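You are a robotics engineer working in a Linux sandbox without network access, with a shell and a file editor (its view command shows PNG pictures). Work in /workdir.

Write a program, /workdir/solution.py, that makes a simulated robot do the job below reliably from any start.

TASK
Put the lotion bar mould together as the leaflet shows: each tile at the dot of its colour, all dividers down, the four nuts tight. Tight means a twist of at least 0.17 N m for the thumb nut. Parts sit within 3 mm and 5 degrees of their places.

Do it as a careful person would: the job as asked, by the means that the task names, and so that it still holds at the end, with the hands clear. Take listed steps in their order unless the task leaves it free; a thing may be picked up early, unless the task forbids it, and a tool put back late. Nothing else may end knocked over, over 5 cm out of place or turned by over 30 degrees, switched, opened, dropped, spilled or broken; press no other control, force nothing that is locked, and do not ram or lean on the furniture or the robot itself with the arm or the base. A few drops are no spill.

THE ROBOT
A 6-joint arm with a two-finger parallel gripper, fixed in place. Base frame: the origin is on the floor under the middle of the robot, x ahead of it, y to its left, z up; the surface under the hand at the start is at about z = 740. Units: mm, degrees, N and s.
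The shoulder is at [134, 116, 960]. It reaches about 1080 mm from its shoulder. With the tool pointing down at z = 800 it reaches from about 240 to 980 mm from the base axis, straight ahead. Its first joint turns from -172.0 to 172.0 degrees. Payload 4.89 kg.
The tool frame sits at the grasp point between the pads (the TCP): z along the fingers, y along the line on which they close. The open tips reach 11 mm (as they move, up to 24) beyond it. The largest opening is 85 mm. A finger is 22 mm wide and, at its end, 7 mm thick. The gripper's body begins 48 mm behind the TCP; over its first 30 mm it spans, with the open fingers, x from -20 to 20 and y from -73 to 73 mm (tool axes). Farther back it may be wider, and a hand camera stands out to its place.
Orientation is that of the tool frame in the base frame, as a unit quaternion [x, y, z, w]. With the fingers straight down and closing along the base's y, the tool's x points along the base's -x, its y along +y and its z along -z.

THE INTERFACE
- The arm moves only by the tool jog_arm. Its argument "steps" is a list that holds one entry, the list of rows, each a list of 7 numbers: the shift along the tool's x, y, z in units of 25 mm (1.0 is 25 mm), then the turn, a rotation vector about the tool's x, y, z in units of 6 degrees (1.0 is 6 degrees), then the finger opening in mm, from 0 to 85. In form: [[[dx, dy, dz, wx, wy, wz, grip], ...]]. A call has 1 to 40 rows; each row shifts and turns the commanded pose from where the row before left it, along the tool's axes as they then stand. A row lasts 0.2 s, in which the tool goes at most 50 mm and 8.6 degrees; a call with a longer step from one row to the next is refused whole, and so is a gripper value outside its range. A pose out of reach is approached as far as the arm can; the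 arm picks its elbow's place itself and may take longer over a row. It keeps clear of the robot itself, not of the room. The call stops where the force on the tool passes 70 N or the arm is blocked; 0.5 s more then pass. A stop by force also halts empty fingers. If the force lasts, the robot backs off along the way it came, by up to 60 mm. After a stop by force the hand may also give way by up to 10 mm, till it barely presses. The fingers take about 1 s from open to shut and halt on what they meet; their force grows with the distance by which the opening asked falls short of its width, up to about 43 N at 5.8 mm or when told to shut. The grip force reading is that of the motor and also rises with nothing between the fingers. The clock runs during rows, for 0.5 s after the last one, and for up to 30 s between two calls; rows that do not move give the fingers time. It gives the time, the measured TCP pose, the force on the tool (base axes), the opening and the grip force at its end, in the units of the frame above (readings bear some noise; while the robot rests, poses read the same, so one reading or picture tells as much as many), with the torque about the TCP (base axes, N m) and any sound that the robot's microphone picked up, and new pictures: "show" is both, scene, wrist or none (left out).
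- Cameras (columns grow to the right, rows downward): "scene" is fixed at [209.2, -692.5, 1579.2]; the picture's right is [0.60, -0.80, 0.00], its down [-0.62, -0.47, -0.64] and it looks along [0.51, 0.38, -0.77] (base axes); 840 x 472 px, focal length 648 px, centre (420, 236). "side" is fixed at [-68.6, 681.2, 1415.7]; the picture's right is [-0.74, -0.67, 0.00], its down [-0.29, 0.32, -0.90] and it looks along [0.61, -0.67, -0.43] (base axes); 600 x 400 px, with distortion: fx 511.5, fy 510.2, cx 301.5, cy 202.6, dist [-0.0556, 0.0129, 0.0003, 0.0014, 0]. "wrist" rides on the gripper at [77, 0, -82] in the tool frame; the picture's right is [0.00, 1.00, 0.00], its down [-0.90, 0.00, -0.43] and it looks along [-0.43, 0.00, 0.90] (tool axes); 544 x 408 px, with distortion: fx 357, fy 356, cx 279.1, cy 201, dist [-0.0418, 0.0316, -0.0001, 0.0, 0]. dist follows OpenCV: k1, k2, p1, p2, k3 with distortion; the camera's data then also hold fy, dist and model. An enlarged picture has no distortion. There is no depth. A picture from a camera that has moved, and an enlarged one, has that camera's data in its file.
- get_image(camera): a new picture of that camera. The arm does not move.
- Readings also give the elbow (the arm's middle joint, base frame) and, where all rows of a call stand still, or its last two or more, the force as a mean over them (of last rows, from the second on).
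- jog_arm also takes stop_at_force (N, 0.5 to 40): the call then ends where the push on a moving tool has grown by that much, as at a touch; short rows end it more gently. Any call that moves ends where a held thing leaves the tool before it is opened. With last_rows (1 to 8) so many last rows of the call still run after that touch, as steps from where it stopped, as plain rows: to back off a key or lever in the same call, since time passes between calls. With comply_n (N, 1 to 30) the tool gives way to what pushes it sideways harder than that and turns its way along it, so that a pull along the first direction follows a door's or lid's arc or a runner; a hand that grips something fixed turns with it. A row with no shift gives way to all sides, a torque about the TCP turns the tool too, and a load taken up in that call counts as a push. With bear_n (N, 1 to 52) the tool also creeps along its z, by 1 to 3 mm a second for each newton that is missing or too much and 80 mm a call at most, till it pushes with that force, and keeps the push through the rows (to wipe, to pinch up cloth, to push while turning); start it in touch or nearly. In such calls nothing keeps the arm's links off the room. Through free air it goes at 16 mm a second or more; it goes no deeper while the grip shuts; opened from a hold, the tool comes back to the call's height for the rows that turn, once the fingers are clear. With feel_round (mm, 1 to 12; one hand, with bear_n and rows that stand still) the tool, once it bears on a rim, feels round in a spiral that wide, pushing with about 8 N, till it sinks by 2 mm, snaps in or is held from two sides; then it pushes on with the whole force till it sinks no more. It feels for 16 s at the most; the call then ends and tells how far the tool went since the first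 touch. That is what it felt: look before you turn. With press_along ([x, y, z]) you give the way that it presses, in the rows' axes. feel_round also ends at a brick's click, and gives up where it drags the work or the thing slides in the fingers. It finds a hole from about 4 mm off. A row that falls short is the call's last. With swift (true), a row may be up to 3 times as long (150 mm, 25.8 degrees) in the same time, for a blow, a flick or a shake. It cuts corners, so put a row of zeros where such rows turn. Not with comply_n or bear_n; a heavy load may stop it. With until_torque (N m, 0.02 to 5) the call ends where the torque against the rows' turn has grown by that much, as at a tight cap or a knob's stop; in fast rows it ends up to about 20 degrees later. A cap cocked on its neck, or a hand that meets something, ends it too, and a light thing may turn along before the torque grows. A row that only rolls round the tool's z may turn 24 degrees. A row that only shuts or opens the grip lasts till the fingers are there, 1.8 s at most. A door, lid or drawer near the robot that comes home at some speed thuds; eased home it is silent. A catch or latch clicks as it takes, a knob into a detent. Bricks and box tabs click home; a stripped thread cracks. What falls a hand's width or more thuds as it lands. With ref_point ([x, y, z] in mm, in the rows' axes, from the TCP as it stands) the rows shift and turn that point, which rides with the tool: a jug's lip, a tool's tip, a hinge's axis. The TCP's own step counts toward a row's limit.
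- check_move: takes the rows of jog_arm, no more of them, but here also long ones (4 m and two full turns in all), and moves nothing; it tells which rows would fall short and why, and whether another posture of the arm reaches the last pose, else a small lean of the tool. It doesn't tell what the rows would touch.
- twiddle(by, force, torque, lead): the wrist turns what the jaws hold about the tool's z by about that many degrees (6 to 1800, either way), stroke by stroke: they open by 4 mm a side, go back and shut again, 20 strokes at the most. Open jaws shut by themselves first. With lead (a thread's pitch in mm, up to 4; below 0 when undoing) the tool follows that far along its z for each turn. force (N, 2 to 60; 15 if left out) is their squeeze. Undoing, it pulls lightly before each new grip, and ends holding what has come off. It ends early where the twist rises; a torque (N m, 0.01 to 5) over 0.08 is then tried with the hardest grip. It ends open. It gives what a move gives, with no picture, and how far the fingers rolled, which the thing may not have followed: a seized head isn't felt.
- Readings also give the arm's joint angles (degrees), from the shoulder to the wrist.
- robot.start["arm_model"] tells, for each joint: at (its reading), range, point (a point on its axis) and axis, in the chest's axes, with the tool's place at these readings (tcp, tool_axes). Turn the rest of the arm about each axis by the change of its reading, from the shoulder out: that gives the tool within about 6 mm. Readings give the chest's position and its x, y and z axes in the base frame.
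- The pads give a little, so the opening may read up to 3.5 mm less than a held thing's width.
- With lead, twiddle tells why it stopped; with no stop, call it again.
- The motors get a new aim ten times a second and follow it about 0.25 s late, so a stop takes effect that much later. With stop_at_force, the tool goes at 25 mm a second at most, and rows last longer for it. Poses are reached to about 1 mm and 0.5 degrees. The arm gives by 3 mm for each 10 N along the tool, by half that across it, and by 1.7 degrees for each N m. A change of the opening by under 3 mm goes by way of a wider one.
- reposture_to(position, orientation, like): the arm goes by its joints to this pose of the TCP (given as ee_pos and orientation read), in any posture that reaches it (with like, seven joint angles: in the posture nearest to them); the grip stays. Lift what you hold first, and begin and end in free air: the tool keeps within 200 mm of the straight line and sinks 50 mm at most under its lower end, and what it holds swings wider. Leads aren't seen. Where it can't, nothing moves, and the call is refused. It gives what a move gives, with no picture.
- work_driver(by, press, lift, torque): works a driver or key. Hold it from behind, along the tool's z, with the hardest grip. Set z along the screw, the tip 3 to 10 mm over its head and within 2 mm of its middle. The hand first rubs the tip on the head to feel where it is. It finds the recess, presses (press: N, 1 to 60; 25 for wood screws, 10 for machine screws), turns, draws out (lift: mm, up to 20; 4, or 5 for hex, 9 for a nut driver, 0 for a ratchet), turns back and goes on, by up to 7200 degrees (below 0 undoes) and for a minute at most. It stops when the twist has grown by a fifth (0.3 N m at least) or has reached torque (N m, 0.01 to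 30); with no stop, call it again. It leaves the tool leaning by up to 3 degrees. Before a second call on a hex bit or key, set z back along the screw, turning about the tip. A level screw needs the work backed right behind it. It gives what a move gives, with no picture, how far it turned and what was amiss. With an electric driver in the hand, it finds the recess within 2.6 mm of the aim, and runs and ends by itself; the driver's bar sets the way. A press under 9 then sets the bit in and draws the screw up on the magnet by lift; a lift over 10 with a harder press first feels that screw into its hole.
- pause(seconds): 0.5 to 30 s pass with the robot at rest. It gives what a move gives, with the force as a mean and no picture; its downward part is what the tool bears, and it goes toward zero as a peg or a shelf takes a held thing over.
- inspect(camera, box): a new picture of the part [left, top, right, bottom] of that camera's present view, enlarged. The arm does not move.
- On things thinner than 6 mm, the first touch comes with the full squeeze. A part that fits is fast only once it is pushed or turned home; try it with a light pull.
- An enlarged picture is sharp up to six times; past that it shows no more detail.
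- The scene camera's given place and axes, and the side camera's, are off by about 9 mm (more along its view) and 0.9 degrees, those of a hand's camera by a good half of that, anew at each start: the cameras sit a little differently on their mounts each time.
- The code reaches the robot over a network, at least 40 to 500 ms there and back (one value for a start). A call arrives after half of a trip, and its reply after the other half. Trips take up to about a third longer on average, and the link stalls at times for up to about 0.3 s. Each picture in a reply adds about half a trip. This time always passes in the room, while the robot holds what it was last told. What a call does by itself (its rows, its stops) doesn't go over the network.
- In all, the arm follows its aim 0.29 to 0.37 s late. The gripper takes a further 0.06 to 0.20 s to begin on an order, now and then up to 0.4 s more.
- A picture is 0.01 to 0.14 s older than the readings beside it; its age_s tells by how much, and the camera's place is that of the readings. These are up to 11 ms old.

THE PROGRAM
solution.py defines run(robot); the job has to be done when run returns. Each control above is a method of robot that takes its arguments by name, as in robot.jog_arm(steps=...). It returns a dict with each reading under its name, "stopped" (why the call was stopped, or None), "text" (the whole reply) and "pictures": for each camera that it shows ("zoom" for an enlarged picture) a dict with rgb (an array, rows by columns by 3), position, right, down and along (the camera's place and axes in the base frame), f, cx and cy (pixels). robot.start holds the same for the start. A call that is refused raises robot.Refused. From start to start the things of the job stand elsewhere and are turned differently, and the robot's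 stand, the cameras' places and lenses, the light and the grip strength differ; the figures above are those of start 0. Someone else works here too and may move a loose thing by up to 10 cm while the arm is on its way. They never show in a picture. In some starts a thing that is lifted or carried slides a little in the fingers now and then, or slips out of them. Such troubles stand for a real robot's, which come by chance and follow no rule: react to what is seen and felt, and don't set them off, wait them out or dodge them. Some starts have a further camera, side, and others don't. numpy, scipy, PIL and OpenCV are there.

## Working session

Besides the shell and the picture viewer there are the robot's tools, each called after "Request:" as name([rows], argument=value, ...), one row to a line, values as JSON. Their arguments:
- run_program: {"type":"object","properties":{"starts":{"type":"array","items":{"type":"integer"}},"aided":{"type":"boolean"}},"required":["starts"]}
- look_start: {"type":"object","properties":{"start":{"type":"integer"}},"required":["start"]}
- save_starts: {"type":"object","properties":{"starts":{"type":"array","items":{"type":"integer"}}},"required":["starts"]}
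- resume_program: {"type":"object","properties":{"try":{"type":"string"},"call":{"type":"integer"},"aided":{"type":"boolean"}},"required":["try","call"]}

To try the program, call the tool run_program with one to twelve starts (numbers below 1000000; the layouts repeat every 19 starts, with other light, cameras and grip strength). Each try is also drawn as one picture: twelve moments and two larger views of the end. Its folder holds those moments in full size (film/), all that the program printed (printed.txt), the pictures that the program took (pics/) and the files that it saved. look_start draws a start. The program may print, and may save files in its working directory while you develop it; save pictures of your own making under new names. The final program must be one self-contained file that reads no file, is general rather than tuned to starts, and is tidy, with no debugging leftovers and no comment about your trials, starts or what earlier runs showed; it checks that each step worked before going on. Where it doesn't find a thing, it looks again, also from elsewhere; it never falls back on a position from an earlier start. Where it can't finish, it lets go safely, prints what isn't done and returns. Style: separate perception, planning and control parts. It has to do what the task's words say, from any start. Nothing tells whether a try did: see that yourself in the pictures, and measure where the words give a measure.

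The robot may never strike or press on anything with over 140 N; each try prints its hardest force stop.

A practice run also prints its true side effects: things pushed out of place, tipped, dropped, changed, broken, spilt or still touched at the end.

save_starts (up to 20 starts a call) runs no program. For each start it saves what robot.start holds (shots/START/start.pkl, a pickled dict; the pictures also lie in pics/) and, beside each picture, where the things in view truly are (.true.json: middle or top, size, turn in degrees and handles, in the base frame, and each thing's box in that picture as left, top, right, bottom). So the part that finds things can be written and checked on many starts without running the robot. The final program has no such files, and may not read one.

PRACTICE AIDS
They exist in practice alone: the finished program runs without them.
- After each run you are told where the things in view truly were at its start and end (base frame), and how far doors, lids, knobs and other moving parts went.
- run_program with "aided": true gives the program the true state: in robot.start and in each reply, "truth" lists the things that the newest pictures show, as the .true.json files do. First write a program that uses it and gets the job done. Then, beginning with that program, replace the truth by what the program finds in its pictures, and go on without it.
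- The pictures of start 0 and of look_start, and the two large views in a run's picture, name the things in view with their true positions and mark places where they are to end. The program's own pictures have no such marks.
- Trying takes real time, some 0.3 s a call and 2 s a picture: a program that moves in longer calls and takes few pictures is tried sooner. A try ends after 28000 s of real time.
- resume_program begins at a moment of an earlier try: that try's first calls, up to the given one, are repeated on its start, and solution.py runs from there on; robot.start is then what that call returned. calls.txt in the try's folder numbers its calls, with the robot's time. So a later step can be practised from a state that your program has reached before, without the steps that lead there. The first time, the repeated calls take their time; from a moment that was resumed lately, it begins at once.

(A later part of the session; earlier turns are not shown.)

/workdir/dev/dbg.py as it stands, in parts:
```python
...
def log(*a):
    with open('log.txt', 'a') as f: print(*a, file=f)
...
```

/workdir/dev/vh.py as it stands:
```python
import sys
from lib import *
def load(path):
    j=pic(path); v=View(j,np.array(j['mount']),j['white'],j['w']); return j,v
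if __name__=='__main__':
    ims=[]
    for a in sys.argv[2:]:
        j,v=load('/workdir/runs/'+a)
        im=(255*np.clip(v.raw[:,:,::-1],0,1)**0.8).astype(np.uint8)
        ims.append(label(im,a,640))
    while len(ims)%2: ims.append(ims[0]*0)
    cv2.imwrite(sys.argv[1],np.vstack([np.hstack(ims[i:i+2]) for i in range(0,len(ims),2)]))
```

View /tmp/a.png

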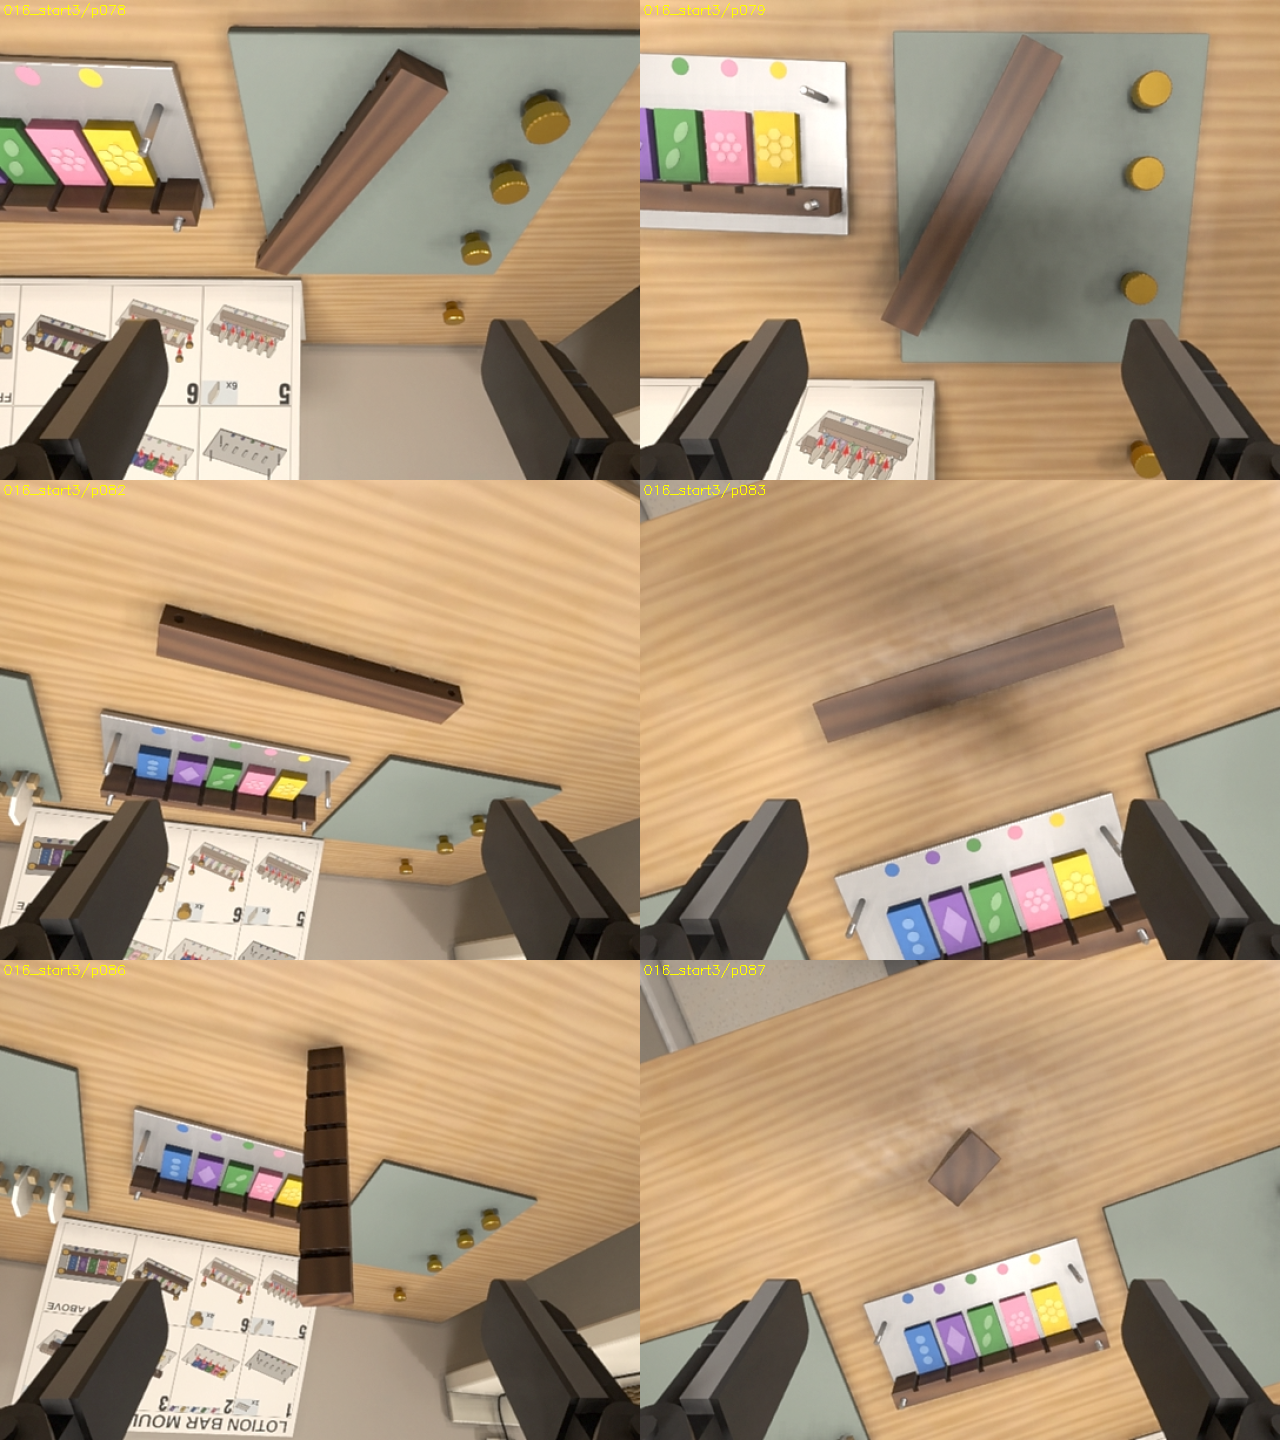

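```bash
cd /workdir/dev; cat > t_base.py <<'E'
import json,glob,sys,numpy as np
for d in sys.argv[1:]:
    last=None
    for n in sorted(glob.glob('/workdir/runs/'+d+'/p[0-9]*.json')):
        t=[x for x in json.load(open(n)).get('truth') or [] if x['name']=='mould base']
        if t:
            s=(t[0]['centre'],t[0]['yaw'],t[0]['tilt'])
            if last is None or np.abs(np.subtract(s[0],last[0])).max()>1.5 or abs(s[1]-last[1])>1: print(d,n[-9:-5],s); last=s
E
python3 t_base.py $(cd ../runs; ls -d 016*); sed -n '/p095 bias/,/p100 bias/p' ../runs/016_start3/log.txt | cut -c1-150
```

```text
016_start1 p001 ([583.0, -298.0, 766.0], -90.0, 0)
016_start10 p001 ([583.0, -198.0, 766.0], -90.0, 0)
016_start14 p001 ([683.0, -248.0, 766.0], -90.0, 0)
016_start16 p001 ([683.0, -148.0, 766.0], -90.0, 0)
016_start16 p095 ([543.0, -107.0, 766.0], -79.0, 0)
016_start2 p001 ([583.0, -198.0, 766.0], -90.0, 0)
016_start3 p001 ([683.0, -198.0, 766.0], -90.0, 0)
016_start3 p098 ([710.0, -209.0, 780.0], -108.0, 14)
016_start3 p099 ([704.0, -207.0, 766.0], -107.0, 0)
016_start4 p001 ([583.0, -298.0, 766.0], -90.0, 0)
016_start5 p001 ([583.0, -198.0, 766.0], -90.0, 0)
016_start6 p001 ([683.0, -198.0, 766.0], -90.0, 0)
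016_start7 p001 ([583.0, -198.0, 766.0], -90.0, 0)
016_start8 p001 ([583.0, -98.0, 766.0], -90.0, 0)
016_start9 p001 ([583.0, -198.0, 766.0], -90.0, 0)
    p095 bias [ 0.77 -0.36 -0.6 ]
  review True brown [ 643.6 -199.2  764.4] ('wall', array([ 643.7, -199.2,  764.5]), array([0., 0.])) 0.91
  pick [ 643.7 -199.2  764.5] w 20.0 38.0 [-0.   0.  24.9] lean 0 to [ 645. -199.  765.]
    jog 22 [ 643.7 -199.2  839.4] err [ 0.4 -0.6  0.6] 0.1 F [0.2, 0.7, -0.3] w 38.4 t 842.3   
    p096 bias [ 0.74 -0.56 -0.46]
  before [ 0.05 -0.1  -0.01] [-0.01 -0.    0.04] 0.93
    jog 4 [ 643.8 -199.3  824.4] err [-0.2 -0.  -0.5] 0.1 F [0.1, -0.1, 0.4] w 38.4 t 844.1 {'stop_at_force': 8}  
    jog 9 [ 643.8 -199.3  789.4] err [ 1.  -0.2 -1.6] 0.1 F [0.3, 0.6, 0.3] w 38.4 t 846.7 {'stop_at_force': 8}  
    jog 2 [ 644.  -199.4  789.1] err [ 0.5 -0.1 -1.3] 0.4 F [0.2, 0.1, 0.5] w 20.2 t 848.4   
    jog 4 [ 644.1 -199.4  804.8] err [-0.9 -0.5 -0.4] 0.1 F [0.2, 1.1, -1.9] w 20.2 t 849.9 {'stop_at_force': 12}  
    jog 36 [ 645.3 -198.5  849.8] err [ 1.6  1.6 -0.3] 0.3 F [-0.2, 0.0, -0.3] w 20.2 t 858.1   
    p097 bias [ 0.5  -0.33  0.11]
  in hand firm [-0.12 -0.03  0.11] [ 0.01 -0.02 -0.03] 0.88
  in hand slid [-0.43 -0.04  0.51] [ 0.06 -0.29 -0.04] 0.91
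  track none 0
    jog 6 [ 645.3 -198.4  834.9] err [-0.4 -0.3 -0.1] 0.3 F [-0.6, 0.3, -0.9] w 20.2 t 860.5 {'stop_at_force': 6}  
    jog 3 [ 645.3 -198.4  834.9] err [-0.5 -0.2 -0.3] 0.2 F [1.4, 0.6, -0.8] w 20.2 t 861.8   
    jog 26 [ 645.1 -198.5  782.9] err [-1.1 -0.6 49. ] 0.3 F [0.6, -0.2, -0.4] w 20.2 t 863.2 {'stop_at_force': 6} stopped in row 4: the force on the 
  left 44.05 [-1.33 -0.74]
    jog 10 [ 645.1 -198.5  831.9] err [ -0.4  -0.2 -10.8] 0.2 F [0.1, 0.4, 0.3] w 20.2 t 866.1 {'bear_n': 8, 'press_along': [-0.004245252349443085, -0
  left 33.25 [-0.63 -0.34]
    jog 20 [ 644.7 -198.7  782.9] err [-0.1  0.  38.2] 0.0 F [0.4, 0.1, -0.4] w 20.2 t 867.4 {'stop_at_force': 6} stopped in row 3: the force on the t
  left 33.25 [-0.73 -0.34]
    jog 10 [ 644.7 -198.7  821.1] err [ 0.  -0.8 -6.5] 2.9 F [0.6, -3.9, 5.0] w 20.2 t 870.1 {'bear_n': 8, 'press_along': [-0.0014204190236119655, -0.
  left 26.75 [-0.63 -1.14]
    jog 16 [ 644.7 -199.5  782.9] err [ 0.1 -0.1 30.7] 0.1 F [-0.5, -4.8, 0.4] w 20.2 t 871.6 {'stop_at_force': 6} stopped in row 4: the force on the 
  left 25.75 [-0.53 -1.24]
    jog 8 [ 644.7 -199.5  849.9] err [0.9 1.5 1.7] 0.8 F [1.0, 1.3, -13.9] w 21.6 t 873.9 {'stop_at_force': 30}  
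    p098 bias [ 0.52 -0.83  0.46]
  in hand firm [-0.21 -0.04 -0.01] [-0.   -0.02  0.05] 0.31
  in hand slid [1.57 0.58 2.35] [0.17 8.14 0.24] 0.86
  track none 0
    jog 5 [ 644.7 -196.3  837.2] err [-0.6  0.7  1.5] 0.6 F [-3.4, 0.3, -10.2] w 20.3 t 878.1 {'stop_at_force': 6}  
    jog 3 [ 644.7 -196.3  837.2] err [-0.3  0.5  1.9] 0.6 F [-2.5, -0.7, -9.8] w 20.3 t 879.4   
    jog 27 [ 644.5 -196.1  785.2] err [ 0.1 -1.4 47. ] 0.8 F [-0.8, -3.8, -10.7] w 20.1 t 881.4 {'stop_at_force': 6} stopped in row 7: the force on th
  left 42.01 [-0.07 -1.11]
    jog 10 [ 644.5 -196.1  832.2] err [-2.2 -0.3 27.5] 1.9 F [-1.7, -2.4, -10.4] w 20.1 t 898.3 {'bear_n': 8, 'press_along': [0.14229638468010947, -0.
  left 69.51 [-2.37 -0.01]
    jog 38 [ 642.3 -196.3  785.2] err [-0.8 -0.2 75.8] 0.5 F [-2.1, -2.9, -10.2] w 20.1 t 899.5 {'stop_at_force': 6} stopped in row 3: the force on th
  left 70.81 [-3.17 -0.21]
    jog 10 [ 642.3 -196.3  861. ] err [-2.2 -1.5  7.5] 1.5 F [-0.8, 0.3, -0.9] w 20.1 t 902.2 {'bear_n': 8, 'press_along': [0.13654709192495676, -0.01
  left 78.31 [-4.57 -1.51]
    jog 40 [ 640.1 -197.8  789.1] err [ 1.2  0.4 28.3] 0.6 F [0.0, 0.6, -1.2] w 20.1 t 909.1 {'stop_at_force': 6} stopped in row 31: the force on the 
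  left 27.31 [-3.37 -1.11]
    jog 7 [ 640.1 -197.8  852.2] err [ 1.1  1.7 -5.6] 0.7 F [0.2, 0.0, -0.7] w 20.1 t 911.2 {'stop_at_force': 30}  
!! it does not go in
    jog 16 [ 483.  -156.7  813.9] err [ 1.6  1.  -2.5] 0.4 F [0.9, -0.1, -1.3] w 20.1 t 915.4   
    p099 bias [ 0.79 -0.59 -0.25]
  in hand firm [-0.13  0.02 -0.01] [ 0.    0.08 -0.01] 0.27
  in hand slid [-2.78 -0.54  1.08] [ -0.12 -13.24   0.08] 0.87
    jog 7 [ 483.6 -160.   795. ] err [-0.8  0.1 -1.4] 0.3 F [-0.5, 0.0, -2.0] w 20.1 t 919.2 {'stop_at_force': 3}  
    jog 20 [ 483.6 -160.   775. ] err [ 0.2 -0.8  8.2] 0.4 F [-0.4, 0.2, -0.3] w 20.1 t 922.0 {'stop_at_force': 3} stopped in row 11: the force on the
    jog 2 [ 483.5 -160.   783.3] err [-0.5 -0.3 -0.1] 0.3 F [0.3, 0.4, -0.4] w 27.2 t 923.5   
    jog 11 [ 483.5 -164.5  833. ] err [ 0.4  0.6 -0.5] 0.2 F [0.2, 0.5, -0.2] w 27.2 t 926.4 {'stop_at_force': 20}  
== fitting the near wall 3
    jog 30 [ 348.7 -213.6  938.3] err [ 0.7 -1.2 -0.1] 0.4 F [0.2, 0.5, 0.5] w 85.2 t 933.4   
    p100 bias [ 1.11 -0.03 -0.32]
```

```bash
cd /workdir/dev; cat > t_left.py <<'E'
import glob,sys,re
kind=sys.argv[1]
for d in sorted(glob.glob('/workdir/runs/01[%s]*'%sys.argv[2])):
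    try: L=open(d+'/log.txt').read().split('\n')
    except: continue
    cur=None
    for l in L:
        if l.startswith('=='):
            if cur and len(cur)>1: print(d[-11:],*cur)
            cur=[l[11:]] if kind in l else None
        elif cur is not None:
            if l.startswith('  left'): cur.append(l[7:].replace('  ',' '))
            if l.startswith('  track') and len(cur)==1: tr=l[8:14]
            if l.startswith('  left') and len(cur)==2: cur[0]+=' tr '+tr
            if l.startswith('  check'): cur.append('| '+re.sub(r' +',' ',l[l.index('['):]))
            if l.startswith('!!'): cur.append(l)
    if cur and len(cur)>1: print(d[-11:],*cur)
E
python3 t_left.py wall 456 | cut -c1-210 | grep -v "016_start3 "
```

```text
014_start39  0 tr 4 [-0. 26.3 [-1.3 -0.85] | [ 0.41 -0.8 -0.1 ] [ 0.03 -0.3 0.13] 0.9
014_start39 l 0 tr 3 [ 0. -0.13 [-0.06 -0.78] | [-0.21 -0.16 -0.07] [ 0.03 -0.55 -0. ] 0.87
015_start40  0 tr 4 0 [- 9.98 [-0.05 -0.23] | [-0.35 0.48 0.11] [-0.16 -0.52 -0.06] 0.88
015_start40 l 0 tr none 0 43.48 [ 0.32 -0.63] | [-0.29 -0.66 0.4 ] [-0.19 -0.97 0.14] 0.85
015_start41  0 tr 4 0 [- 26.72 [-0.08 -0.83] | [-0.8 0.09 0.62] [-0.13 -0.53 0.03] 0.86
015_start41 l 0 tr none 0 -0.16 [-0.01 -0.68] | [ 0.83 -0.72 0.04] [-0.19 -0.79 0.05] 0.86
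015_start42  0 tr 5 0 [- 32.55 [-0.34 -0.37] | [ 0.38 -0.01 0.17] [ 0.03 -0.24 0.05] 0.9
015_start42 l 0 tr none 0 -0.48 [-0.51 -0. ] | [-0.47 0.39 0.04] [-0.03 -0.42 0.07] 0.9
015_start43  0 tr 4 0 [  0.04 [ 0.44 -0.34] | [ 0.45 -0.2 0.01] [ 0.14 -0.24 0.06] 0.9
015_start43 l 0 !! a move ended early: stopped in row 8: the held thing left the tool; the commanded pose is now the measured one
015_start43 l 1 tr none 0 33.06 [ 0.02 -0.12] | [0.01 0.31 0.19] [ 0.09 -0.47 0.25] 0.88
015_start44  0 tr 4 0 [- 33.34 [ 0.97 -0.7 ] | [0.4 0.74 0. ] [-0.11 -0.5 -0.21] 0.9
015_start44 l 0 tr none 0 32.69 [0.41 0.09] | [-0.62 -0.35 0.37] [-0.17 -0.66 -0.08] 0.88
015_start46  0 tr 4 0 [  27.57 [-0.19 1. ] | [0.65 0.66 0.06] [ 0.16 -0.47 0.23] 0.87
015_start46 l 0 tr none 0 43.25 [0.11 0.7 ] 42.05 [-0.29 3.5 ] 41.85 [0.31 4. ] 43.45 [ 0.15 -0.25] 42.35 [ 3.35 -0.85] 42.35 [ 3.55 -1.05] 42.67 [0.07 0.01] 41.17 [3.27 0.41] 41.17 [3.37 0.31] !! it does not g
015_start46 l 1 !! no clear path was found
015_start46 l 2 tr none 0 33.23 [-0.48 0.09] | [-0.35 0.69 0.12] [ 0.1 -0.66 0.16] 0.86
015_start50  0 tr 5 0 [  0.16 [ 0.1 -0.62] | [-0.31 -0.57 0.33] [ 0.03 -0.54 -0.15] 0.87
015_start50 l 0 tr none 0 10.87 [0.53 0.41] | [-0.64 0.16 0.31] [-0.03 -0.7 0.01] 0.87
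015_start52  0 tr 4 0 [  -0.49 [0.04 0.26] | [ 0.51 -0.08 0.45] [-0.03 -0.48 0.04] 0.88
015_start52 l 0 tr none 0 0.28 [-0.04 0.27] | [0.61 0.49 0.08] [-0.09 -0.85 0.03] 0.87
015_start53  0 tr 4 0 [- 0.27 [0.27 0.62] | [0.09 0.17 0.15] [-0.03 -0.43 -0.14] 0.91
015_start53 l 0 tr none 0 -0.04 [-0.08 0.12] | [ 0.42 -0.05 0.39] [-0.11 -0.55 0.09] 0.88
015_start54  0 tr 4 0 [- -0.14 [-0.02 -0.27] | [0.35 0.13 0.19] [ 0.05 -0.22 -0.13] 0.9
015_start54 l 0 tr none 0 33.7 [ 0.64 -1.19] | [-0.12 0.74 0.54] [ 0.05 -0.39 -0.23] 0.88
015_start55  0 tr 4 0 [0 32.95 [1.11 1.06] | [ 0.53 -0.66 -0.09] [ 0.07 -0.61 -0.04] 0.86
015_start55 l 0 tr none 0 33.05 [-0.76 0.11] | [ 0.2 0.33 -0.01] [ 0.02 -0.9 -0.23] 0.82
015_start56  0 tr 4 0 [- 25.37 [-0.2 -0.77] | [ 0.08 -0.6 0.23] [ 0.05 -0.54 0.46] 0.87
015_start56 l 0 tr none 0 -0.76 [-0.21 -0.46] | [-0.02 -0.06 0.39] [ 0.02 -0.96 0.34] 0.86
016_start14 the far wall 0 tr 5 0 [- -0.48 [0.45 0.41] | [0.63 0.01 0.19] [-0.04 -0.59 0.07] 0.91 0.65
016_start14 the near wall 0 !! chaos
016_start14 the near wall 1 tr none 0 -0.58 [0.4 0.19] | [0.38 0.39 0.46] [-0.1 -0.66 0.05] 0.88 0.62
016_start16 the far wall 0 !! chaos
016_start16 the far wall 1 tr 3 0 [- -0.38 [-0.24 -0.25] | [-0.19 -0.44 0.24] [-0.03 -0.65 0.07] 0.86 0.61
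016_start16 the near wall 0 !! chaos
016_start16 the near wall 1 tr none 0 43.66 [ 0.36 -0.16] 38.56 [-0.24 1.54] 38.56 [-0.24 1.54] 38.56 [-0.24 1.54] 38.46 [-0.34 1.44] 39.91 [-0.36 0.3 ] 33.81 [0.64 2.5 ] 33.81 [0.64 2.5 ] 33.61 [0.64 2.5 ] 33.
016_start16 the near wall 2 tr none 0 -5.12 [ 0.63 -0.25] | [-1.74 -0.11 -1.99] [ 0.11 -0.28 0.16] 0.26 0.22 | [-1.73 -0.18 -2.87] [ 0.11 -0.42 0.11] 0.25 0.21 !! it does not sit right
016_start16 the near wall 3 tr none 0 29.6 [ 0.43 -0.57] -0.8 [-1.17 -0.07] | [-0.1 0.15 -0.21] [ 0.18 -0.72 0.12] 0.89 0.64
/016_start2 the far wall 0 tr 4 0 [0 25.93 [0.29 0.99] 0.13 [ 0.89 -0.11] | [0.2 0.29 0.34] [ 0.05 -0.32 0.01] 0.88 0.63
/016_start2 the near wall 0 tr none 0 30.69 [-0.13 0.49] 25.19 [-0.23 1.49] 25.19 [-0.13 1.49] 24.99 [-0.03 1.49] -0.11 [-0.23 0.89] | [-0.43 0.6 0.16] [-0.03 -0.48 -0.06] 0.88 0.63
/016_start7 the far wall 0 tr 5 0 [- -0.04 [-0.46 -0.28] | [-0.13 -0.55 0.09] [ 0.02 -0.36 0.02] 0.92 0.64
/016_start7 the near wall 0 tr none 0 -0.43 [ 0.58 -0.25] | [-1.1 -0.1 0.68] [-0.02 -0.5 0.08] 0.88 0.6
/016_start9 the far wall 0 tr 3 0 [  33.0 [0.76 0.41] -0.2 [-0.14 0.71] | [ 0.82 0.22 -0.46] [-0.02 -0.4 0.23] 0.83 0.61
/016_start9 the near wall 0 !! chaos
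/016_start9 the near wall 1 tr none 0 -0.33 [-0.41 0.07] | [-0.46 0.3 0.11] [-0.05 -1. 0.08] 0.82 0.63
```

```bash
cd /workdir/dev; sed -n '/far wall 0/,/p097 bias/p' ../runs/016_start16/log.txt | cut -c1-150 | grep -v "stamp\|review False" | tail -n +22 | head -130
```

```text
  pick [889.4 138.5 763.4] w 20.0 38.0 [-6.3  0.  23.4] lean 12 to [ 720. -148.  764.]
    jog 10 [874.5 142.8 836. ] err [ 1.4 -0.2 -0.7] 0.4 F [-0.1, -0.4, -0.5] w 38.3 t 577.5   
    p068 bias [-0.08  0.47 -0.41]
  before [ 0.01 -0.27 -0.04] [0.   0.02 0.09] 0.82
    jog 3 [877.5 141.6 821.2] err [0.1 0.4 0.4] 0.2 F [-0.5, 0.3, 0.1] w 38.3 t 579.2 {'stop_at_force': 8}  
    jog 9 [884.6 139.6 787. ] err [-1.2  0.3 -0.3] 0.2 F [0.5, -0.2, 0.5] w 38.3 t 581.7 {'stop_at_force': 8}  
    jog 2 [884.3 139.7 787. ] err [-0.9  0.4 -0.3] 0.4 F [0.3, -0.1, 0.3] w 19.9 t 583.5   
    jog 4 [884.2 139.8 802.9] err [-1.7 -0.2 -0.2] 0.3 F [-0.5, 0.7, -0.8] w 19.9 t 585.0 {'stop_at_force': 12}  
    jog 40 [ 675.4 -127.2  882.7] err [-0.  -0.3 -0.9] 0.2 F [0.1, -0.5, -1.1] w 19.9 t 594.6   
CHAOS drop at [ 675. -128.  882.] tilt 0
    jog 2 [ 675.3 -127.3  882.5] err [-0.  -0.2 -0.6] 0.5 F [-0.6, 0.9, -0.1] w 27.9 t 595.9   
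    jog 2 [ 675.3 -127.3  882.4] err [-0.1 -0.2 -0.6] 0.4 F [-0.6, -1.1, -0.6] w 0.0 t 597.6   
!! chaos
    jog 10 [ 675.3 -138.   931.1] err [ 0.1 -0.6  0.9] 0.3 F [0.2, 0.2, -0.1] w 0.0 t 600.4 {'stop_at_force': 20}  
    jog 20 [496.2 -93.7 953.2] err [-0.9 -0.5 -0.4] 0.2 F [0.0, 0.9, 0.5] w 84.6 t 605.5   
    p069 bias [-0.29  0.48 -0.29]
    jog 16 [ 696.8 -131.6 1019.6] err [-0.8  0.5  1.1] 0.1 F [0.9, -0.6, 0.2] w 84.6 t 609.9   
    p070 bias [-0.4   0.55 -0.39]
found pink [ 687. -193.  765.] ('tile', array([ 689., -201.,  759.]), 0.2)
found brown [ 692. -160.  765.] ('wall', array([ 684., -127.,  768.]), 0.75)
  tumbled 0.0 0.01
found brown [616.  53. 765.] ('wall', array([521.,  60., 885.]), 0.0)
== fitting the far wall 1
    jog 16 [ 541.  -100.6  950.3] err [ 0.3 -0.  -1. ] 0.3 F [-0.1, 0.3, 0.6] w 84.6 t 626.7   
    p071 bias [-0.21  0.67 -0.17]
    jog 15 [ 709.2 -131.9  999.7] err [-0.1  0.  -0.5] 0.2 F [0.5, -0.3, 0.5] w 84.6 t 630.8   
    p072 bias [-0.7   0.51 -0.25]
  review True brown [ 683.7 -127.2  768.4] ('wall', array([ 683.6, -127. ,  768.8]), array([0.6, 2. ])) 0.78
found pink [ 688. -195.  765.] ('tile', array([ 682., -193.,  775.]), 0.26)
found brown [615.  58. 765.] ('wall', array([578., 100., 825.]), 0.0)
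  pick [ 683.6 -127.   768.8] w 32.5 50.5 [16.9 16.9 -0. ] lean 45 to [ 522. -108.  860.]
    jog 21 [671.5 -76.2 821. ] err [ 0.7 -0.7 -0.2] 0.3 F [0.2, -0.5, 1.4] w 50.6 t 642.8   
    p073 bias [-0.46  0.16  0.07]
  before [-0.4  -0.28  0.22] [-0.01 -0.    0.13] 0.87
    jog 3 [673.5 -86.8 810.6] err [-0.3  0.1 -0.3] 0.2 F [-0.2, 0.4, -0.7] w 50.6 t 644.6 {'stop_at_force': 8}  
    jog 9 [ 679.2 -110.9  785.9] err [-0.3 -0.4 -0.1] 0.1 F [0.7, 0.1, -0.5] w 50.6 t 647.1 {'stop_at_force': 8}  
    jog 2 [ 679.2 -111.   785.9] err [-0.1 -0.4  0. ] 0.1 F [0.4, 0.3, 0.6] w 32.5 t 648.9   
    jog 4 [ 679.2 -111.1  801.9] err [ 1.1  0.1 -0.1] 0.1 F [-0.4, -0.8, -0.6] w 32.5 t 650.5 {'stop_at_force': 12}  
    jog 28 [ 536.9 -116.4  908.4] err [ 0.4  0.7 -0.2] 0.3 F [0.3, -0.3, -0.7] w 32.5 t 658.3   
    p074 bias [-0.97  0.73 -0.14]
  in hand firm [-0.11 -0.45  0.05] [0.21 0.17 0.12] 0.82
  in hand slid [-1.45 -0.49  1.48] [0.35 0.19 0.07] 0.79
    jog 7 [ 537.  -116.   888.6] err [ 0.4 -0.5  0.2] 0.2 F [0.1, 0.7, -1.4] w 32.5 t 661.1 {'stop_at_force': 3}  
    jog 21 [ 537.  -116.   868.6] err [-0.3 -0.   8.3] 0.3 F [-0.2, 0.3, 0.1] w 32.5 t 664.7 {'stop_at_force': 3} stopped in row 15: the force on the 
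    jog 2 [ 537.  -116.1  876.9] err [-0.3  0.   0. ] 0.3 F [-0.3, -0.3, -0.1] w 38.8 t 666.0   
    jog 11 [ 567.4 -133.9  912.3] err [-0.8  0.1 -0.4] 0.2 F [-0.2, -0.3, -0.1] w 38.8 t 668.9 {'stop_at_force': 20}  
    jog 21 [ 379.9  -78.5 1042.1] err [-1.2 -0.9 -0.5] 0.3 F [0.0, 0.1, -0.4] w 84.7 t 674.3   
    p075 bias [-0.06  0.63 -0.17]
    jog 15 [ 547.5 -113.2 1091.5] err [-1.2  1.  -0.2] 0.3 F [-0.8, 0.1, 0.0] w 84.7 t 678.4   
    p076 bias [-0.61  0.38 -0.32]
  review True brown [ 522.1 -107.9  860.2] ('wall', array([ 523.4, -108.4,  860. ]), array([0., 1.])) 0.75
found brown [615.  55. 765.] ('wall', array([565., 153., 892.]), 0.0)
  pick [ 523.4 -108.4  860. ] w 20.0 38.0 [ 22.   0. -22.] lean 45 to [ 720. -148.  764.]
    jog 26 [ 495.7 -158.6  917.4] err [-0.3  1.8 -0.9] 0.1 F [-0.4, -0.7, -0.4] w 38.0 t 689.0   
    p077 bias [-0.65  0.97 -0.06]
  before [-0.31  0.14 -0.06] [0.   0.01 0.27] 0.9
    jog 3 [ 500.7 -149.3  906.7] err [-0.5 -1.   0.1] 0.2 F [0.0, -0.2, -0.1] w 38.0 t 690.6 {'stop_at_force': 8}  
    jog 9 [ 512.5 -127.6  881.9] err [ 0.4 -1.7  1. ] 0.2 F [1.0, 0.5, -0.2] w 38.0 t 693.2 {'stop_at_force': 8}  
    jog 2 [ 512.6 -127.9  882.1] err [ 1.1 -0.8  0.7] 0.2 F [-0.1, 0.5, -0.6] w 20.0 t 694.7   
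    jog 4 [ 512.8 -128.1  898.3] err [0.2 0.4 0.3] 0.1 F [0.4, -0.1, -1.0] w 20.0 t 696.3 {'stop_at_force': 12}  
    jog 34 [ 720.4 -170.9  848.9] err [ 1.3 -0.3  0.4] 0.4 F [-0.3, -0.3, -1.8] w 20.0 t 704.1   
    p078 bias [-0.64  1.06 -0.44]
  in hand firm [ 0.21 -0.07  0.02] [-0.08 -0.03  0.06] 0.86
  in hand slid [ 0.25 -0.13 -0.07] [-0.17 -0.11  0.08] 0.87
  track 3 0 [-0.13  0.43] 0 [0.13 0.18]
    jog 5 [ 720.4 -170.7  833.7] err [-0.2 -1.1  0.5] 0.4 F [-1.1, 0.7, -0.4] w 20.0 t 706.6 {'stop_at_force': 6}  
    jog 3 [ 720.4 -170.7  833.7] err [-0.3 -0.9  1. ] 0.3 F [-0.5, 0.0, -1.4] w 20.0 t 708.0   
    jog 3 [ 720.4 -170.7  833.7] err [ 0.6 -0.4 -0.3] 0.4 F [0.3, -0.1, -0.7] w 20.0 t 709.3   
    jog 26 [ 720.7 -170.9  781.7] err [-0.5 -0.1  4.6] 0.2 F [-0.4, 0.0, 0.7] w 20.0 t 715.3 {'stop_at_force': 6} stopped in row 26: the force on the 
  left -0.38 [-0.24 -0.25]
    jog 2 [ 720.7 -170.9  786.4] err [-0.5 -0.1  0.1] 0.2 F [-0.4, -0.7, 0.2] w 26.3 t 717.0   
    jog 11 [ 720.8 -206.3  821.7] err [-0.4 -0.1 -0.8] 0.2 F [0.8, -0.4, -0.5] w 26.3 t 720.0 {'stop_at_force': 20}  
    jog 30 [ 578.1 -118.5  946.3] err [-0.9  0.5  0.1] 0.4 F [0.0, -0.3, 0.1] w 85.1 t 727.1   
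    p079 bias [-0.2   0.61 -0.18]
    jog 15 [ 745.7 -152.8  995.7] err [ 1.3  0.8 -0.5] 0.2 F [-1.2, 0.3, -0.7] w 85.1 t 731.4   
    p080 bias [-0.46  0.36 -0.32]
  track 10 0 [ 0.09 -0.17] 0.01 [0.34 0.17]
  check brown wall [-0.19 -0.44  0.24] [-0.03 -0.65  0.07] 0.86 0.61
== fitting the near wall 0
    jog 15 [630.4  -9.7 947.1] err [-0.3  0.4  0.6] 0.2 F [-0.7, -0.4, -0.4] w 85.1 t 736.7   
    p081 bias [-0.33  0.41 -0.36]
    jog 15 [779.1  75.1 996.5] err [-0.1  1.3 -0.2] 0.4 F [0.1, -0.5, 0.1] w 85.1 t 740.9   
    p082 bias [-0.52  0.38 -0.22]
  tumbled 0.64 0.64
  review True brown [756.5  62.2 765.2] ('wall', array([756.4,  62. , 765.3]), array([0., 0.])) 0.64
found brown [612.  52. 765.] ('wall', array([548.,  49., 760.]), 0.37)
found white [670.  47. 765.] ('divider', array([636.,  45., 778.]), 0.18)
  pick [756.4  62.  765.3] w 20.0 38.0 [-0.   0.  24.9] lean 0 to [ 644. -148.  764.]
    jog 10 [756.4  62.  840.1] err [0.4 0.  1.3] 0.1 F [0.5, 0.5, -0.6] w 37.9 t 758.3   
    p083 bias [-0.22  0.97 -0.3 ]
  before [ 0.49 -0.03  0.01] [-0.   -0.   -0.09] 0.72
    jog 4 [756.9  62.  825.1] err [ 0.4 -0.1 -0.1] 0.1 F [-0.2, -0.2, 0.4] w 37.9 t 760.1 {'stop_at_force': 8}  
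    jog 9 [756.9  62.  790.1] err [-0.5 -0.6  0.2] 0.1 F [-0.6, -0.1, 0.4] w 37.9 t 762.6 {'stop_at_force': 8}  
    jog 2 [756.8  61.9 790.2] err [-0.4 -0.4  0.1] 0.1 F [0.3, -1.0, 0.2] w 20.0 t 764.4   
    jog 4 [756.8  61.8 806.2] err [-0.3  0.  -0.3] 0.1 F [1.2, -0.6, -0.1] w 20.0 t 765.9 {'stop_at_force': 12}  
    jog 10 [719.1  -7.8 885.9] err [-0.9 -1.3 -1.1] 0.2 F [-0.8, 0.2, -0.4] w 20.0 t 769.0   
CHAOS drop at [718.  -9. 885.] tilt 0
    jog 2 [718.9  -8.1 885.7] err [-0.8 -0.9 -0.9] 0.1 F [-0.9, 0.4, 0.9] w 27.9 t 770.4   
    jog 2 [718.8  -8.3 885.5] err [-0.6 -0.8 -0.7] 0.1 F [-1.0, -0.9, 0.5] w 0.1 t 772.0   
!! chaos
    jog 11 [718.6  -8.4 935.4] err [-0.1  1.  -0.1] 0.2 F [0.3, -1.1, -0.8] w 0.1 t 775.0 {'stop_at_force': 20}  
    jog 12 [536.   -6.7 953.2] err [ 1.5  1.9 -2. ] 0.3 F [-0.5, 0.0, 0.2] w 85.2 t 778.4   
    p084 bias [-0.25  0.8  -0.27]
    jog 16 [ 740.1   -9.3 1019.6] err [-2.8  0.3  0.1] 0.1 F [0.4, 0.1, -1.0] w 85.2 t 782.7   
    p085 bias [-0.32  0.26 -0.46]
found brown [689.  31. 765.] ('wall', array([698.,  29., 759.]), 0.71)
found white [671.  54. 765.] ('divider', array([692.,  16., 772.]), 0.15)
== fitting the near wall 1
    jog 16 [552.6  23.3 940.9] err [ 0.1  0.6 -1. ] 0.2 F [-0.2, -0.3, 0.2] w 85.2 t 791.6   
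    p086 bias [-0.32  0.6  -0.24]
    jog 16 [723.6  30.5 990.3] err [ 2.1  0.1 -1. ] 0.2 F [-0.2, -0.3, 0.2] w 85.2 t 796.1   
    p087 bias [-0.45  0.78 -0.51]
  review True brown [697.7  29.4 759. ] ('wall', array([697.6,  29.2, 759. ]), array([0., 2.])) 0.73
found white [641.  61. 765.] ('divider', array([614.,  35., 786.]), 0.33)
found white [641.  61. 765.] ('divider', array([648.,  50., 766.]), 0.19)
  pick [697.6  29.2 759. ] w 32.5 50.5 [ 86.8 -16.1  -0. ] lean 45 to [ 522. -108.  860.]
    jog 18 [578.7  57.3 810.5] err [ 0.6  1.1 -0.2] 0.2 F [0.7, -0.2, -0.1] w 51.0 t 807.9   
    p088 bias [-0.14  0.21 -0.15]
  before [-0.67 -0.18 -0.  ] [-0.   -0.01 -0.01] 0.93
    jog 3 [588.3  54.7 799.9] err [ 0.  -0.7 -0.2] 0.2 F [0.1, -0.7, 0.8] w 51.0 t 809.5 {'stop_at_force': 8}  
    jog 9 [612.4  49.  775.1] err [ 0.4 -1.3  0.3] 0.1 F [-0.4, 0.3, -0.1] w 51.0 t 812.1 {'stop_at_force': 8}  
    jog 2 [612.5  48.8 775.2] err [ 0.3 -1.   0.3] 0.1 F [0.0, -0.1, 0.6] w 33.0 t 813.8   
    jog 4 [612.6  48.6 791.2] err [ 0.1 -0.8 -0.7] 0.2 F [-0.5, -0.6, -0.2] w 33.0 t 815.4 {'stop_at_force': 12}  
    jog 34 [ 536.6 -116.2  978.2] err [-0.2 -0.5 -0.6] 0.4 F [1.1, 0.3, -1.1] w 33.0 t 825.3   
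    p089 bias [-0.43  0.84 -0.45]
  in hand firm [0.07 0.22 0.02] [-0.4   0.03 -0.29] 0.89
  in hand slid [0.01 0.32 0.13] [-0.51  0.05 -0.3 ] 0.92
    jog 7 [ 536.8 -115.7  958.2] err [-0.3  0.1  0.3] 0.1 F [1.0, -0.2, -0.6] w 32.8 t 827.8 {'stop_at_force': 3}  
    jog 21 [ 536.8 -115.7  938.2] err [-0.3 -0.1  9.2] 0.1 F [-0.3, 0.0, 0.7] w 32.8 t 831.3 {'stop_at_force': 3} stopped in row 15: the force on the 
    jog 2 [ 536.8 -115.7  947.4] err [ 0.6  0.3 -0.2] 0.1 F [0.2, -0.7, -0.6] w 39.6 t 832.9   
```

```bash
cd /workdir/dev; sed -n '/p092 bias/,/p096 bias/p' ../runs/016_start16/log.txt | cut -c1-170 | grep -v "stamp\|review False" ;  sed -n '/near wall 0/,/near wall 2/p' ../runs/015_start46/log.txt | cut -c1-170 | grep -v "stamp\|review False" | head -60
```

```text
    p092 bias [-0.97  0.44  0.05]
  before [-0.48 -0.38  0.01] [-0.02 -0.03  1.06] 0.63
    jog 4 [543.5 -67.2 906.8] err [ 0.4  1.4 -1.7] 0.2 F [-0.5, -0.8, 0.1] w 38.3 t 859.7 {'stop_at_force': 8}  
    jog 9 [531.9 -89.  882. ] err [-0.   0.2 -0.8] 0.2 F [1.4, -0.1, 0.1] w 38.3 t 862.2 {'stop_at_force': 8}  
    jog 2 [531.9 -89.  881.9] err [-0.   0.1 -0.5] 0.2 F [-0.3, 0.1, 1.0] w 20.0 t 863.8   
    jog 4 [531.9 -89.  897.8] err [ 0.5  1.6 -1.7] 0.2 F [-0.2, 0.8, -0.6] w 20.0 t 865.3 {'stop_at_force': 12}  
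    jog 28 [ 644.4 -169.1  848.6] err [ 0.9  1.8 -1.2] 0.1 F [-0.2, -0.2, -1.1] w 20.0 t 872.0   
    p093 bias [-0.53  0.49 -0.43]
  in hand firm [ 0.15 -0.37 -0.  ] [ 0.08  0.05 -0.14] 0.54
  in hand slid [ 0.74 -0.37  2.48] [ 0.07  1.76 -0.22] 0.53
  track none 0
    jog 5 [ 644.7 -169.1  833.5] err [ 0.1  1.3 -1.6] 0.2 F [-0.1, -0.8, -1.7] w 20.0 t 876.0 {'stop_at_force': 6}  
    jog 3 [ 644.7 -169.1  833.5] err [-0.5  1.3 -0.9] 0.2 F [-0.2, 0.4, -0.9] w 20.0 t 877.3   
    jog 3 [ 644.7 -169.1  833.5] err [ 0.2 -0.1 -0.5] 0.2 F [-0.3, 0.5, -0.4] w 20.0 t 878.7   
    jog 26 [ 644.8 -169.2  781.5] err [ 0.3 -0.1 48.7] 0.1 F [0.1, -0.2, -0.1] w 20.0 t 880.1 {'stop_at_force': 6} stopped in row 4: the force on the tool changed by as m
  left 43.66 [ 0.36 -0.16]
    jog 10 [ 644.8 -169.2  830.2] err [-0.3  1.6 -5.1] 0.9 F [-0.2, -0.7, 1.2] w 20.0 t 884.2 {'bear_n': 8, 'press_along': [-0.7080575850451734, 0.0036970943399246003, 0.
  left 38.56 [-0.24  1.54]
    jog 22 [ 644.5 -167.6  781.5] err [ 0.   0.  43.6] 0.0 F [0.3, -0.3, -0.8] w 20.0 t 885.5 {'stop_at_force': 6} stopped in row 3: the force on the tool changed by as m
  left 38.56 [-0.24  1.54]
    jog 10 [ 644.5 -167.6  825.1] err [0. 0. 0.] 0.2 F [-0.6, 1.1, 6.3] w 20.0 t 888.2 {'bear_n': 8, 'press_along': [-0.6972265963428128, 0.0015566755972091784, 0.7168491
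  left 38.56 [-0.24  1.54]
    jog 22 [ 644.5 -167.6  781.5] err [-0.1 -0.1 43.5] 0.3 F [0.9, 0.8, 0.5] w 20.0 t 889.3 {'stop_at_force': 6} stopped in row 3: the force on the tool changed by as muc
  left 38.46 [-0.34  1.44]
    jog 5 [ 644.5 -167.6  848.5] err [-0.6  0.7  0.6] 0.0 F [-0.2, 0.8, -1.5] w 20.0 t 891.1 {'stop_at_force': 30}  
    p094 bias [-0.34  0.65 -0.57]
  in hand firm [-0.08  0.01  0.01] [-0.03 -0.14  0.03] 0.51
  in hand slid [3.7  0.02 2.05] [ 0.02 -2.36 -0.02] 0.54
  track none 0
    jog 6 [ 644.7 -169.2  833.5] err [-0.4 -0.2  0.3] 0.3 F [-0.4, 0.0, 0.2] w 20.0 t 895.2 {'stop_at_force': 6}  
    jog 3 [ 644.7 -169.2  833.5] err [-0.4 -0.2  0.8] 0.2 F [-0.3, 0.5, -1.5] w 20.0 t 896.5   
    jog 27 [ 644.5 -169.3  781.5] err [-0.2  0.4 44.9] 0.4 F [0.0, 0.7, -0.1] w 20.0 t 898.3 {'stop_at_force': 6} stopped in row 6: the force on the tool changed by as mu
  left 39.91 [-0.36  0.3 ]
    jog 10 [ 644.5 -169.3  826.4] err [ 0.8  2.6 -6.1] 1.3 F [-0.2, 0.9, 1.1] w 20.0 t 904.1 {'bear_n': 8, 'press_along': [-0.7121233775514181, -0.0005456884119167116, 0.
  left 33.81 [0.64 2.5 ]
    jog 20 [ 645.4 -166.7  781.5] err [ 0.   0.  38.8] 0.0 F [0.6, 1.0, 0.5] w 20.0 t 905.4 {'stop_at_force': 6} stopped in row 3: the force on the tool changed by as muc
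  left 33.81 [0.64 2.5 ]
    jog 10 [ 645.4 -166.7  820.3] err [ 0.   0.  -0.2] 0.0 F [-1.0, 1.9, 6.1] w 20.0 t 908.1 {'bear_n': 8, 'press_along': [-0.6981559747597607, -0.001399791431076769, 0.7
  left 33.61 [0.64 2.5 ]
    jog 20 [ 645.4 -166.7  781.5] err [ 0.   0.  38.6] 0.0 F [0.7, 0.2, 0.5] w 20.0 t 909.4 {'stop_at_force': 6} stopped in row 3: the force on the tool changed by as muc
  left 33.61 [0.64 2.5 ]
    jog 6 [ 645.4 -166.7  848.5] err [-0.3 -0.1  1.7] 0.8 F [-1.7, -1.4, -15.3] w 20.8 t 911.5 {'stop_at_force': 30}  
!! it does not go in
    jog 16 [ 482.6 -129.4  810.3] err [ 0.7 -5.1  6.2] 0.9 F [-0.8, -12.1, 2.4] w 19.9 t 915.8   
    p095 bias [-0.71  0.71 -0.41]
  in hand firm [-0.14  0.12  0.01] [-0.08 -0.12  0.1 ] 0.35
  in hand slid [-3.07 -0.06 -0.24] [-0.02 -3.16 -0.02] 0.57
    jog 7 [ 482.7 -128.3  791.2] err [ 0.5 -7.5 18. ] 1.7 F [-0.4, -0.2, -0.8] w 19.9 t 919.7 {'stop_at_force': 3} stopped in row 6: the force on the tool changed by as m
    jog 2 [ 482.4 -130.1  809.7] err [ 0.3 -5.9 -0.6] 2.0 F [0.9, 0.5, 0.2] w 26.1 t 921.6   
    jog 11 [ 482.3 -167.   844.7] err [ 1.1 -3.5 -5.2] 1.2 F [0.1, -1.8, 0.3] w 26.1 t 924.5 {'stop_at_force': 20}  
== fitting the near wall 2
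    jog 25 [ 651.7 -180.9  877. ] err [ 0.9 -3.3 -2.4] 1.2 F [0.1, -0.2, 0.6] w 84.5 t 930.5   
    p096 bias [-0.17  0.56 -0.01]
== near wall 0
    jog 15 [600.9 137.3 951.1] err [-0.5  0.4  0.3] 0.3 F [0.0, 0.6, -0.1] w 85.3 t 444.9   
    p052 bias [-0.4  -0.14 -0.25]
    jog 15 [ 767.8  175.4 1000.5] err [ 0.2  0.2 -0.9] 0.2 F [0.7, 0.4, 0.2] w 85.3 t 449.4   
    p053 bias [-0.6  -0.1  -0.25]
  review True brown [742.5 169.6 769.2] ('wall', array([742.6, 172. , 765.2]), array([2.5, 0. ])) 0.45
found white [983. 160. 765.] ('divider', array([943., 120., 844.])) 0.09
  pick [742.6 172.  765.2] w 20.0 38.0 [-0.   0.  24.9] lean 2 to [544. -97. 765.]
    jog 10 [745.8 172.  840. ] err [-1.3 -0.7  0.5] 0.2 F [0.0, 0.6, -0.1] w 37.9 t 456.2   
    p054 bias [-0.78  0.02 -0.3 ]
  before [-0.35 -0.59 -0.  ] [0.   0.   0.53] 0.53
    jog 4 [744.8 171.4 825. ] err [ 0.8 -0.4 -0.5] 0.3 F [0.1, 1.0, 0.4] w 37.9 t 458.3 {'stop_at_force': 8}  
    jog 9 [743.3 171.4 790. ] err [ 1.3  0.1 -0.6] 0.3 F [-0.4, 0.0, 0.5] w 37.9 t 460.9 {'stop_at_force': 8}  
    jog 2 [743.6 171.4 789.9] err [ 1.  -0.  -0.2] 0.5 F [0.5, -0.3, 0.5] w 20.2 t 462.8   
    jog 4 [743.7 171.4 805.8] err [ 0.4  0.1 -0.4] 0.3 F [-0.5, -0.4, -1.0] w 20.2 t 464.4 {'stop_at_force': 30}  
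    jog 40 [511.8 -35.6 853.4] err [0.2 1.8 0. ] 0.3 F [0.3, 1.2, -0.7] w 20.2 t 474.3   
    jog 8 [544.3 -98.4 845.2] err [-0.7  0.6 -0.6] 0.3 F [-0.3, -0.6, -1.9] w 20.2 t 476.8   
    p055 bias [-0.63 -0.07 -0.32]
  in hand firm [-0.02  0.21  0.03] [0.02 0.02 0.04] 0.42
  in hand slid [-3.22  0.3  -0.14] [0.08 2.17 0.21] 0.58
  track none 0
    jog 4 [544.  -94.3 835.9] err [-0.3  0.4 -0.1] 0.2 F [0.1, 0.3, -0.7] w 20.2 t 480.4   
    jog 26 [543.8 -94.1 783.9] err [ 0.3  0.5 48.2] 0.2 F [0.7, -0.4, -0.1] w 20.2 t 482.1 {'stop_at_force': 6} stopped in row 5: the force on the tool changed by as much
  left 43.25 [0.11 0.7 ]
    jog 10 [543.8 -94.1 832.2] err [-0.1  3.1 -1.2] 0.9 F [-2.4, -0.8, 6.8] w 20.2 t 499.6 {'bear_n': 8, 'press_along': [0.036746089203361434, -0.0057597004955742305, 0.9
    jog 24 [543.7 -91.  783.9] err [ 0.   0.2 47. ] 0.2 F [-0.6, 0.0, 1.7] w 20.2 t 500.9 {'stop_at_force': 6} stopped in row 3: the force on the tool changed by as much 
  left 42.05 [-0.29  3.5 ]
    jog 10 [543.7 -91.  831. ] err [ 0.7  0.5 -0.2] 0.7 F [-1.0, -0.8, 8.2] w 20.2 t 503.7 {'bear_n': 8, 'press_along': [0.04523004938913441, 0.002955349823038935, 0.9989
    jog 24 [544.4 -90.5 783.9] err [-0.1  0.2 46.8] 0.3 F [0.8, 0.4, 0.5] w 20.2 t 505.0 {'stop_at_force': 6} stopped in row 3: the force on the tool changed by as much a
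  left 41.85 [0.31 4.  ]
    jog 3 [544.4 -90.5 844.9] err [-0.4  0.2 -0.1] 0.2 F [-0.3, -0.3, -0.5] w 20.2 t 506.4 {'stop_at_force': 30}  
    p056 bias [-0.78  0.04 -0.38]
  in hand firm [ 0.01 -0.16 -0.04] [-0.02  0.05 -0.03] 0.47
  in hand slid [-3.47 -0.09 -1.  ] [-0.02  1.09  0.12] 0.62
  track none 0
    jog 4 [544.1 -90.4 834.7] err [ 0.2 -0.4 -0.2] 0.2 F [-0.5, 0.1, -0.4] w 20.2 t 509.9   
    jog 26 [544.1 -90.6 782.7] err [ 0.1 -0.1 48.4] 0.2 F [-1.1, 0.2, 0.8] w 20.2 t 511.6 {'stop_at_force': 6} stopped in row 5: the force on the tool changed by as much 
  left 43.45 [ 0.15 -0.25]
    jog 10 [544.1 -90.6 831.1] err [ 3.4 -0.8 -1.1] 0.6 F [-0.3, 2.3, 7.1] w 20.2 t 529.0 {'bear_n': 8, 'press_along': [0.05652328617062534, -0.0029864828667037213, 0.998
    jog 24 [547.5 -91.4 782.7] err [-0.1  0.1 47.3] 0.2 F [-0.2, -0.6, 1.0] w 20.2 t 530.4 {'stop_at_force': 6} stopped in row 3: the force on the tool changed by as much
  left 42.35 [ 3.35 -0.85]
    jog 10 [547.5 -91.4 830. ] err [ 0.2 -0.1  0. ] 0.6 F [-0.8, 1.4, 9.0] w 20.2 t 533.2 {'bear_n': 8, 'press_along': [0.059349339985448515, 0.0029103003845754073, 0.998
    jog 24 [547.7 -91.5 782.7] err [-0.1  0.  47.3] 0.1 F [0.3, 0.8, -0.8] w 20.2 t 534.6 {'stop_at_force': 6} stopped in row 3: the force on the tool changed by as much 
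  left 42.35 [ 3.55 -1.05]
    jog 3 [547.7 -91.5 843.7] err [-0.3  0.2 -0.9] 0.2 F [-0.3, 0.7, -1.8] w 20.2 t 536.0 {'stop_at_force': 30}  
    p057 bias [-1.06 -0.03 -0.19]
  in hand firm [-0.1  -0.01 -0.1 ] [-0.    0.18  0.01] 0.56
  in hand slid [ 0.55 -0.01 -0.97] [ 0.    0.47 -0.01] 0.61
  track none 0
    jog 4 [544.1 -90.2 834.5] err [-0.4  0.5 -0. ] 0.2 F [0.0, -0.2, -0.4] w 20.2 t 538.3   
    jog 26 [543.8 -90.  782.5] err [ 0.3 -0.3 47.7] 0.1 F [0.4, -0.3, 0.9] w 20.2 t 540.1 {'stop_at_force': 6} stopped in row 5: the force on the tool changed by as much 
  left 42.67 [0.07 0.01]
    jog 10 [543.8 -90.  830.2] err [ 3.2  0.3 -1.5] 0.7 F [-0.3, 1.0, 6.3] w 20.2 t 557.5 {'bear_n': 8, 'press_along': [0.06217446745573959, 0.0028261121570790707, 0.9980
    jog 24 [547.  -89.6 782.5] err [ 0.3 -0.2 46.2] 0.2 F [0.0, 0.8, 0.7] w 20.2 t 558.8 {'stop_at_force': 6} stopped in row 3: the force on the tool changed by as much a
  left 41.17 [3.27 0.41]
    jog 10 [547.  -89.6 828.7] err [ 0.5 -0.4  0. ] 0.6 F [-1.3, 1.1, 8.0] w 20.2 t 561.6 {'bear_n': 8, 'press_along': [0.06073234178081713, 0.0073232179386860385, 0.9981
    jog 24 [547.5 -90.  782.5] err [-0.1  0.1 46.2] 0.0 F [-1.5, 0.0, 1.5] w 20.2 t 563.1 {'stop_at_force': 6} stopped in row 3: the force on the tool changed by as much 
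  left 41.17 [3.37 0.31]
    jog 3 [547.5 -90.  843.5] err [-0.5 -0.1 -0.3] 0.1 F [0.0, -1.0, -1.1] w 20.2 t 564.5 {'stop_at_force': 30}  
!! it does not go in
```

```bash
cd /workdir/dev; python3 vh.py /tmp/a.png 016_start16/p090 016_start16/p091 016_start16/p093 016_start16/p094 016_start3/p097 016_start3/p098
```

```text
(no output)
```

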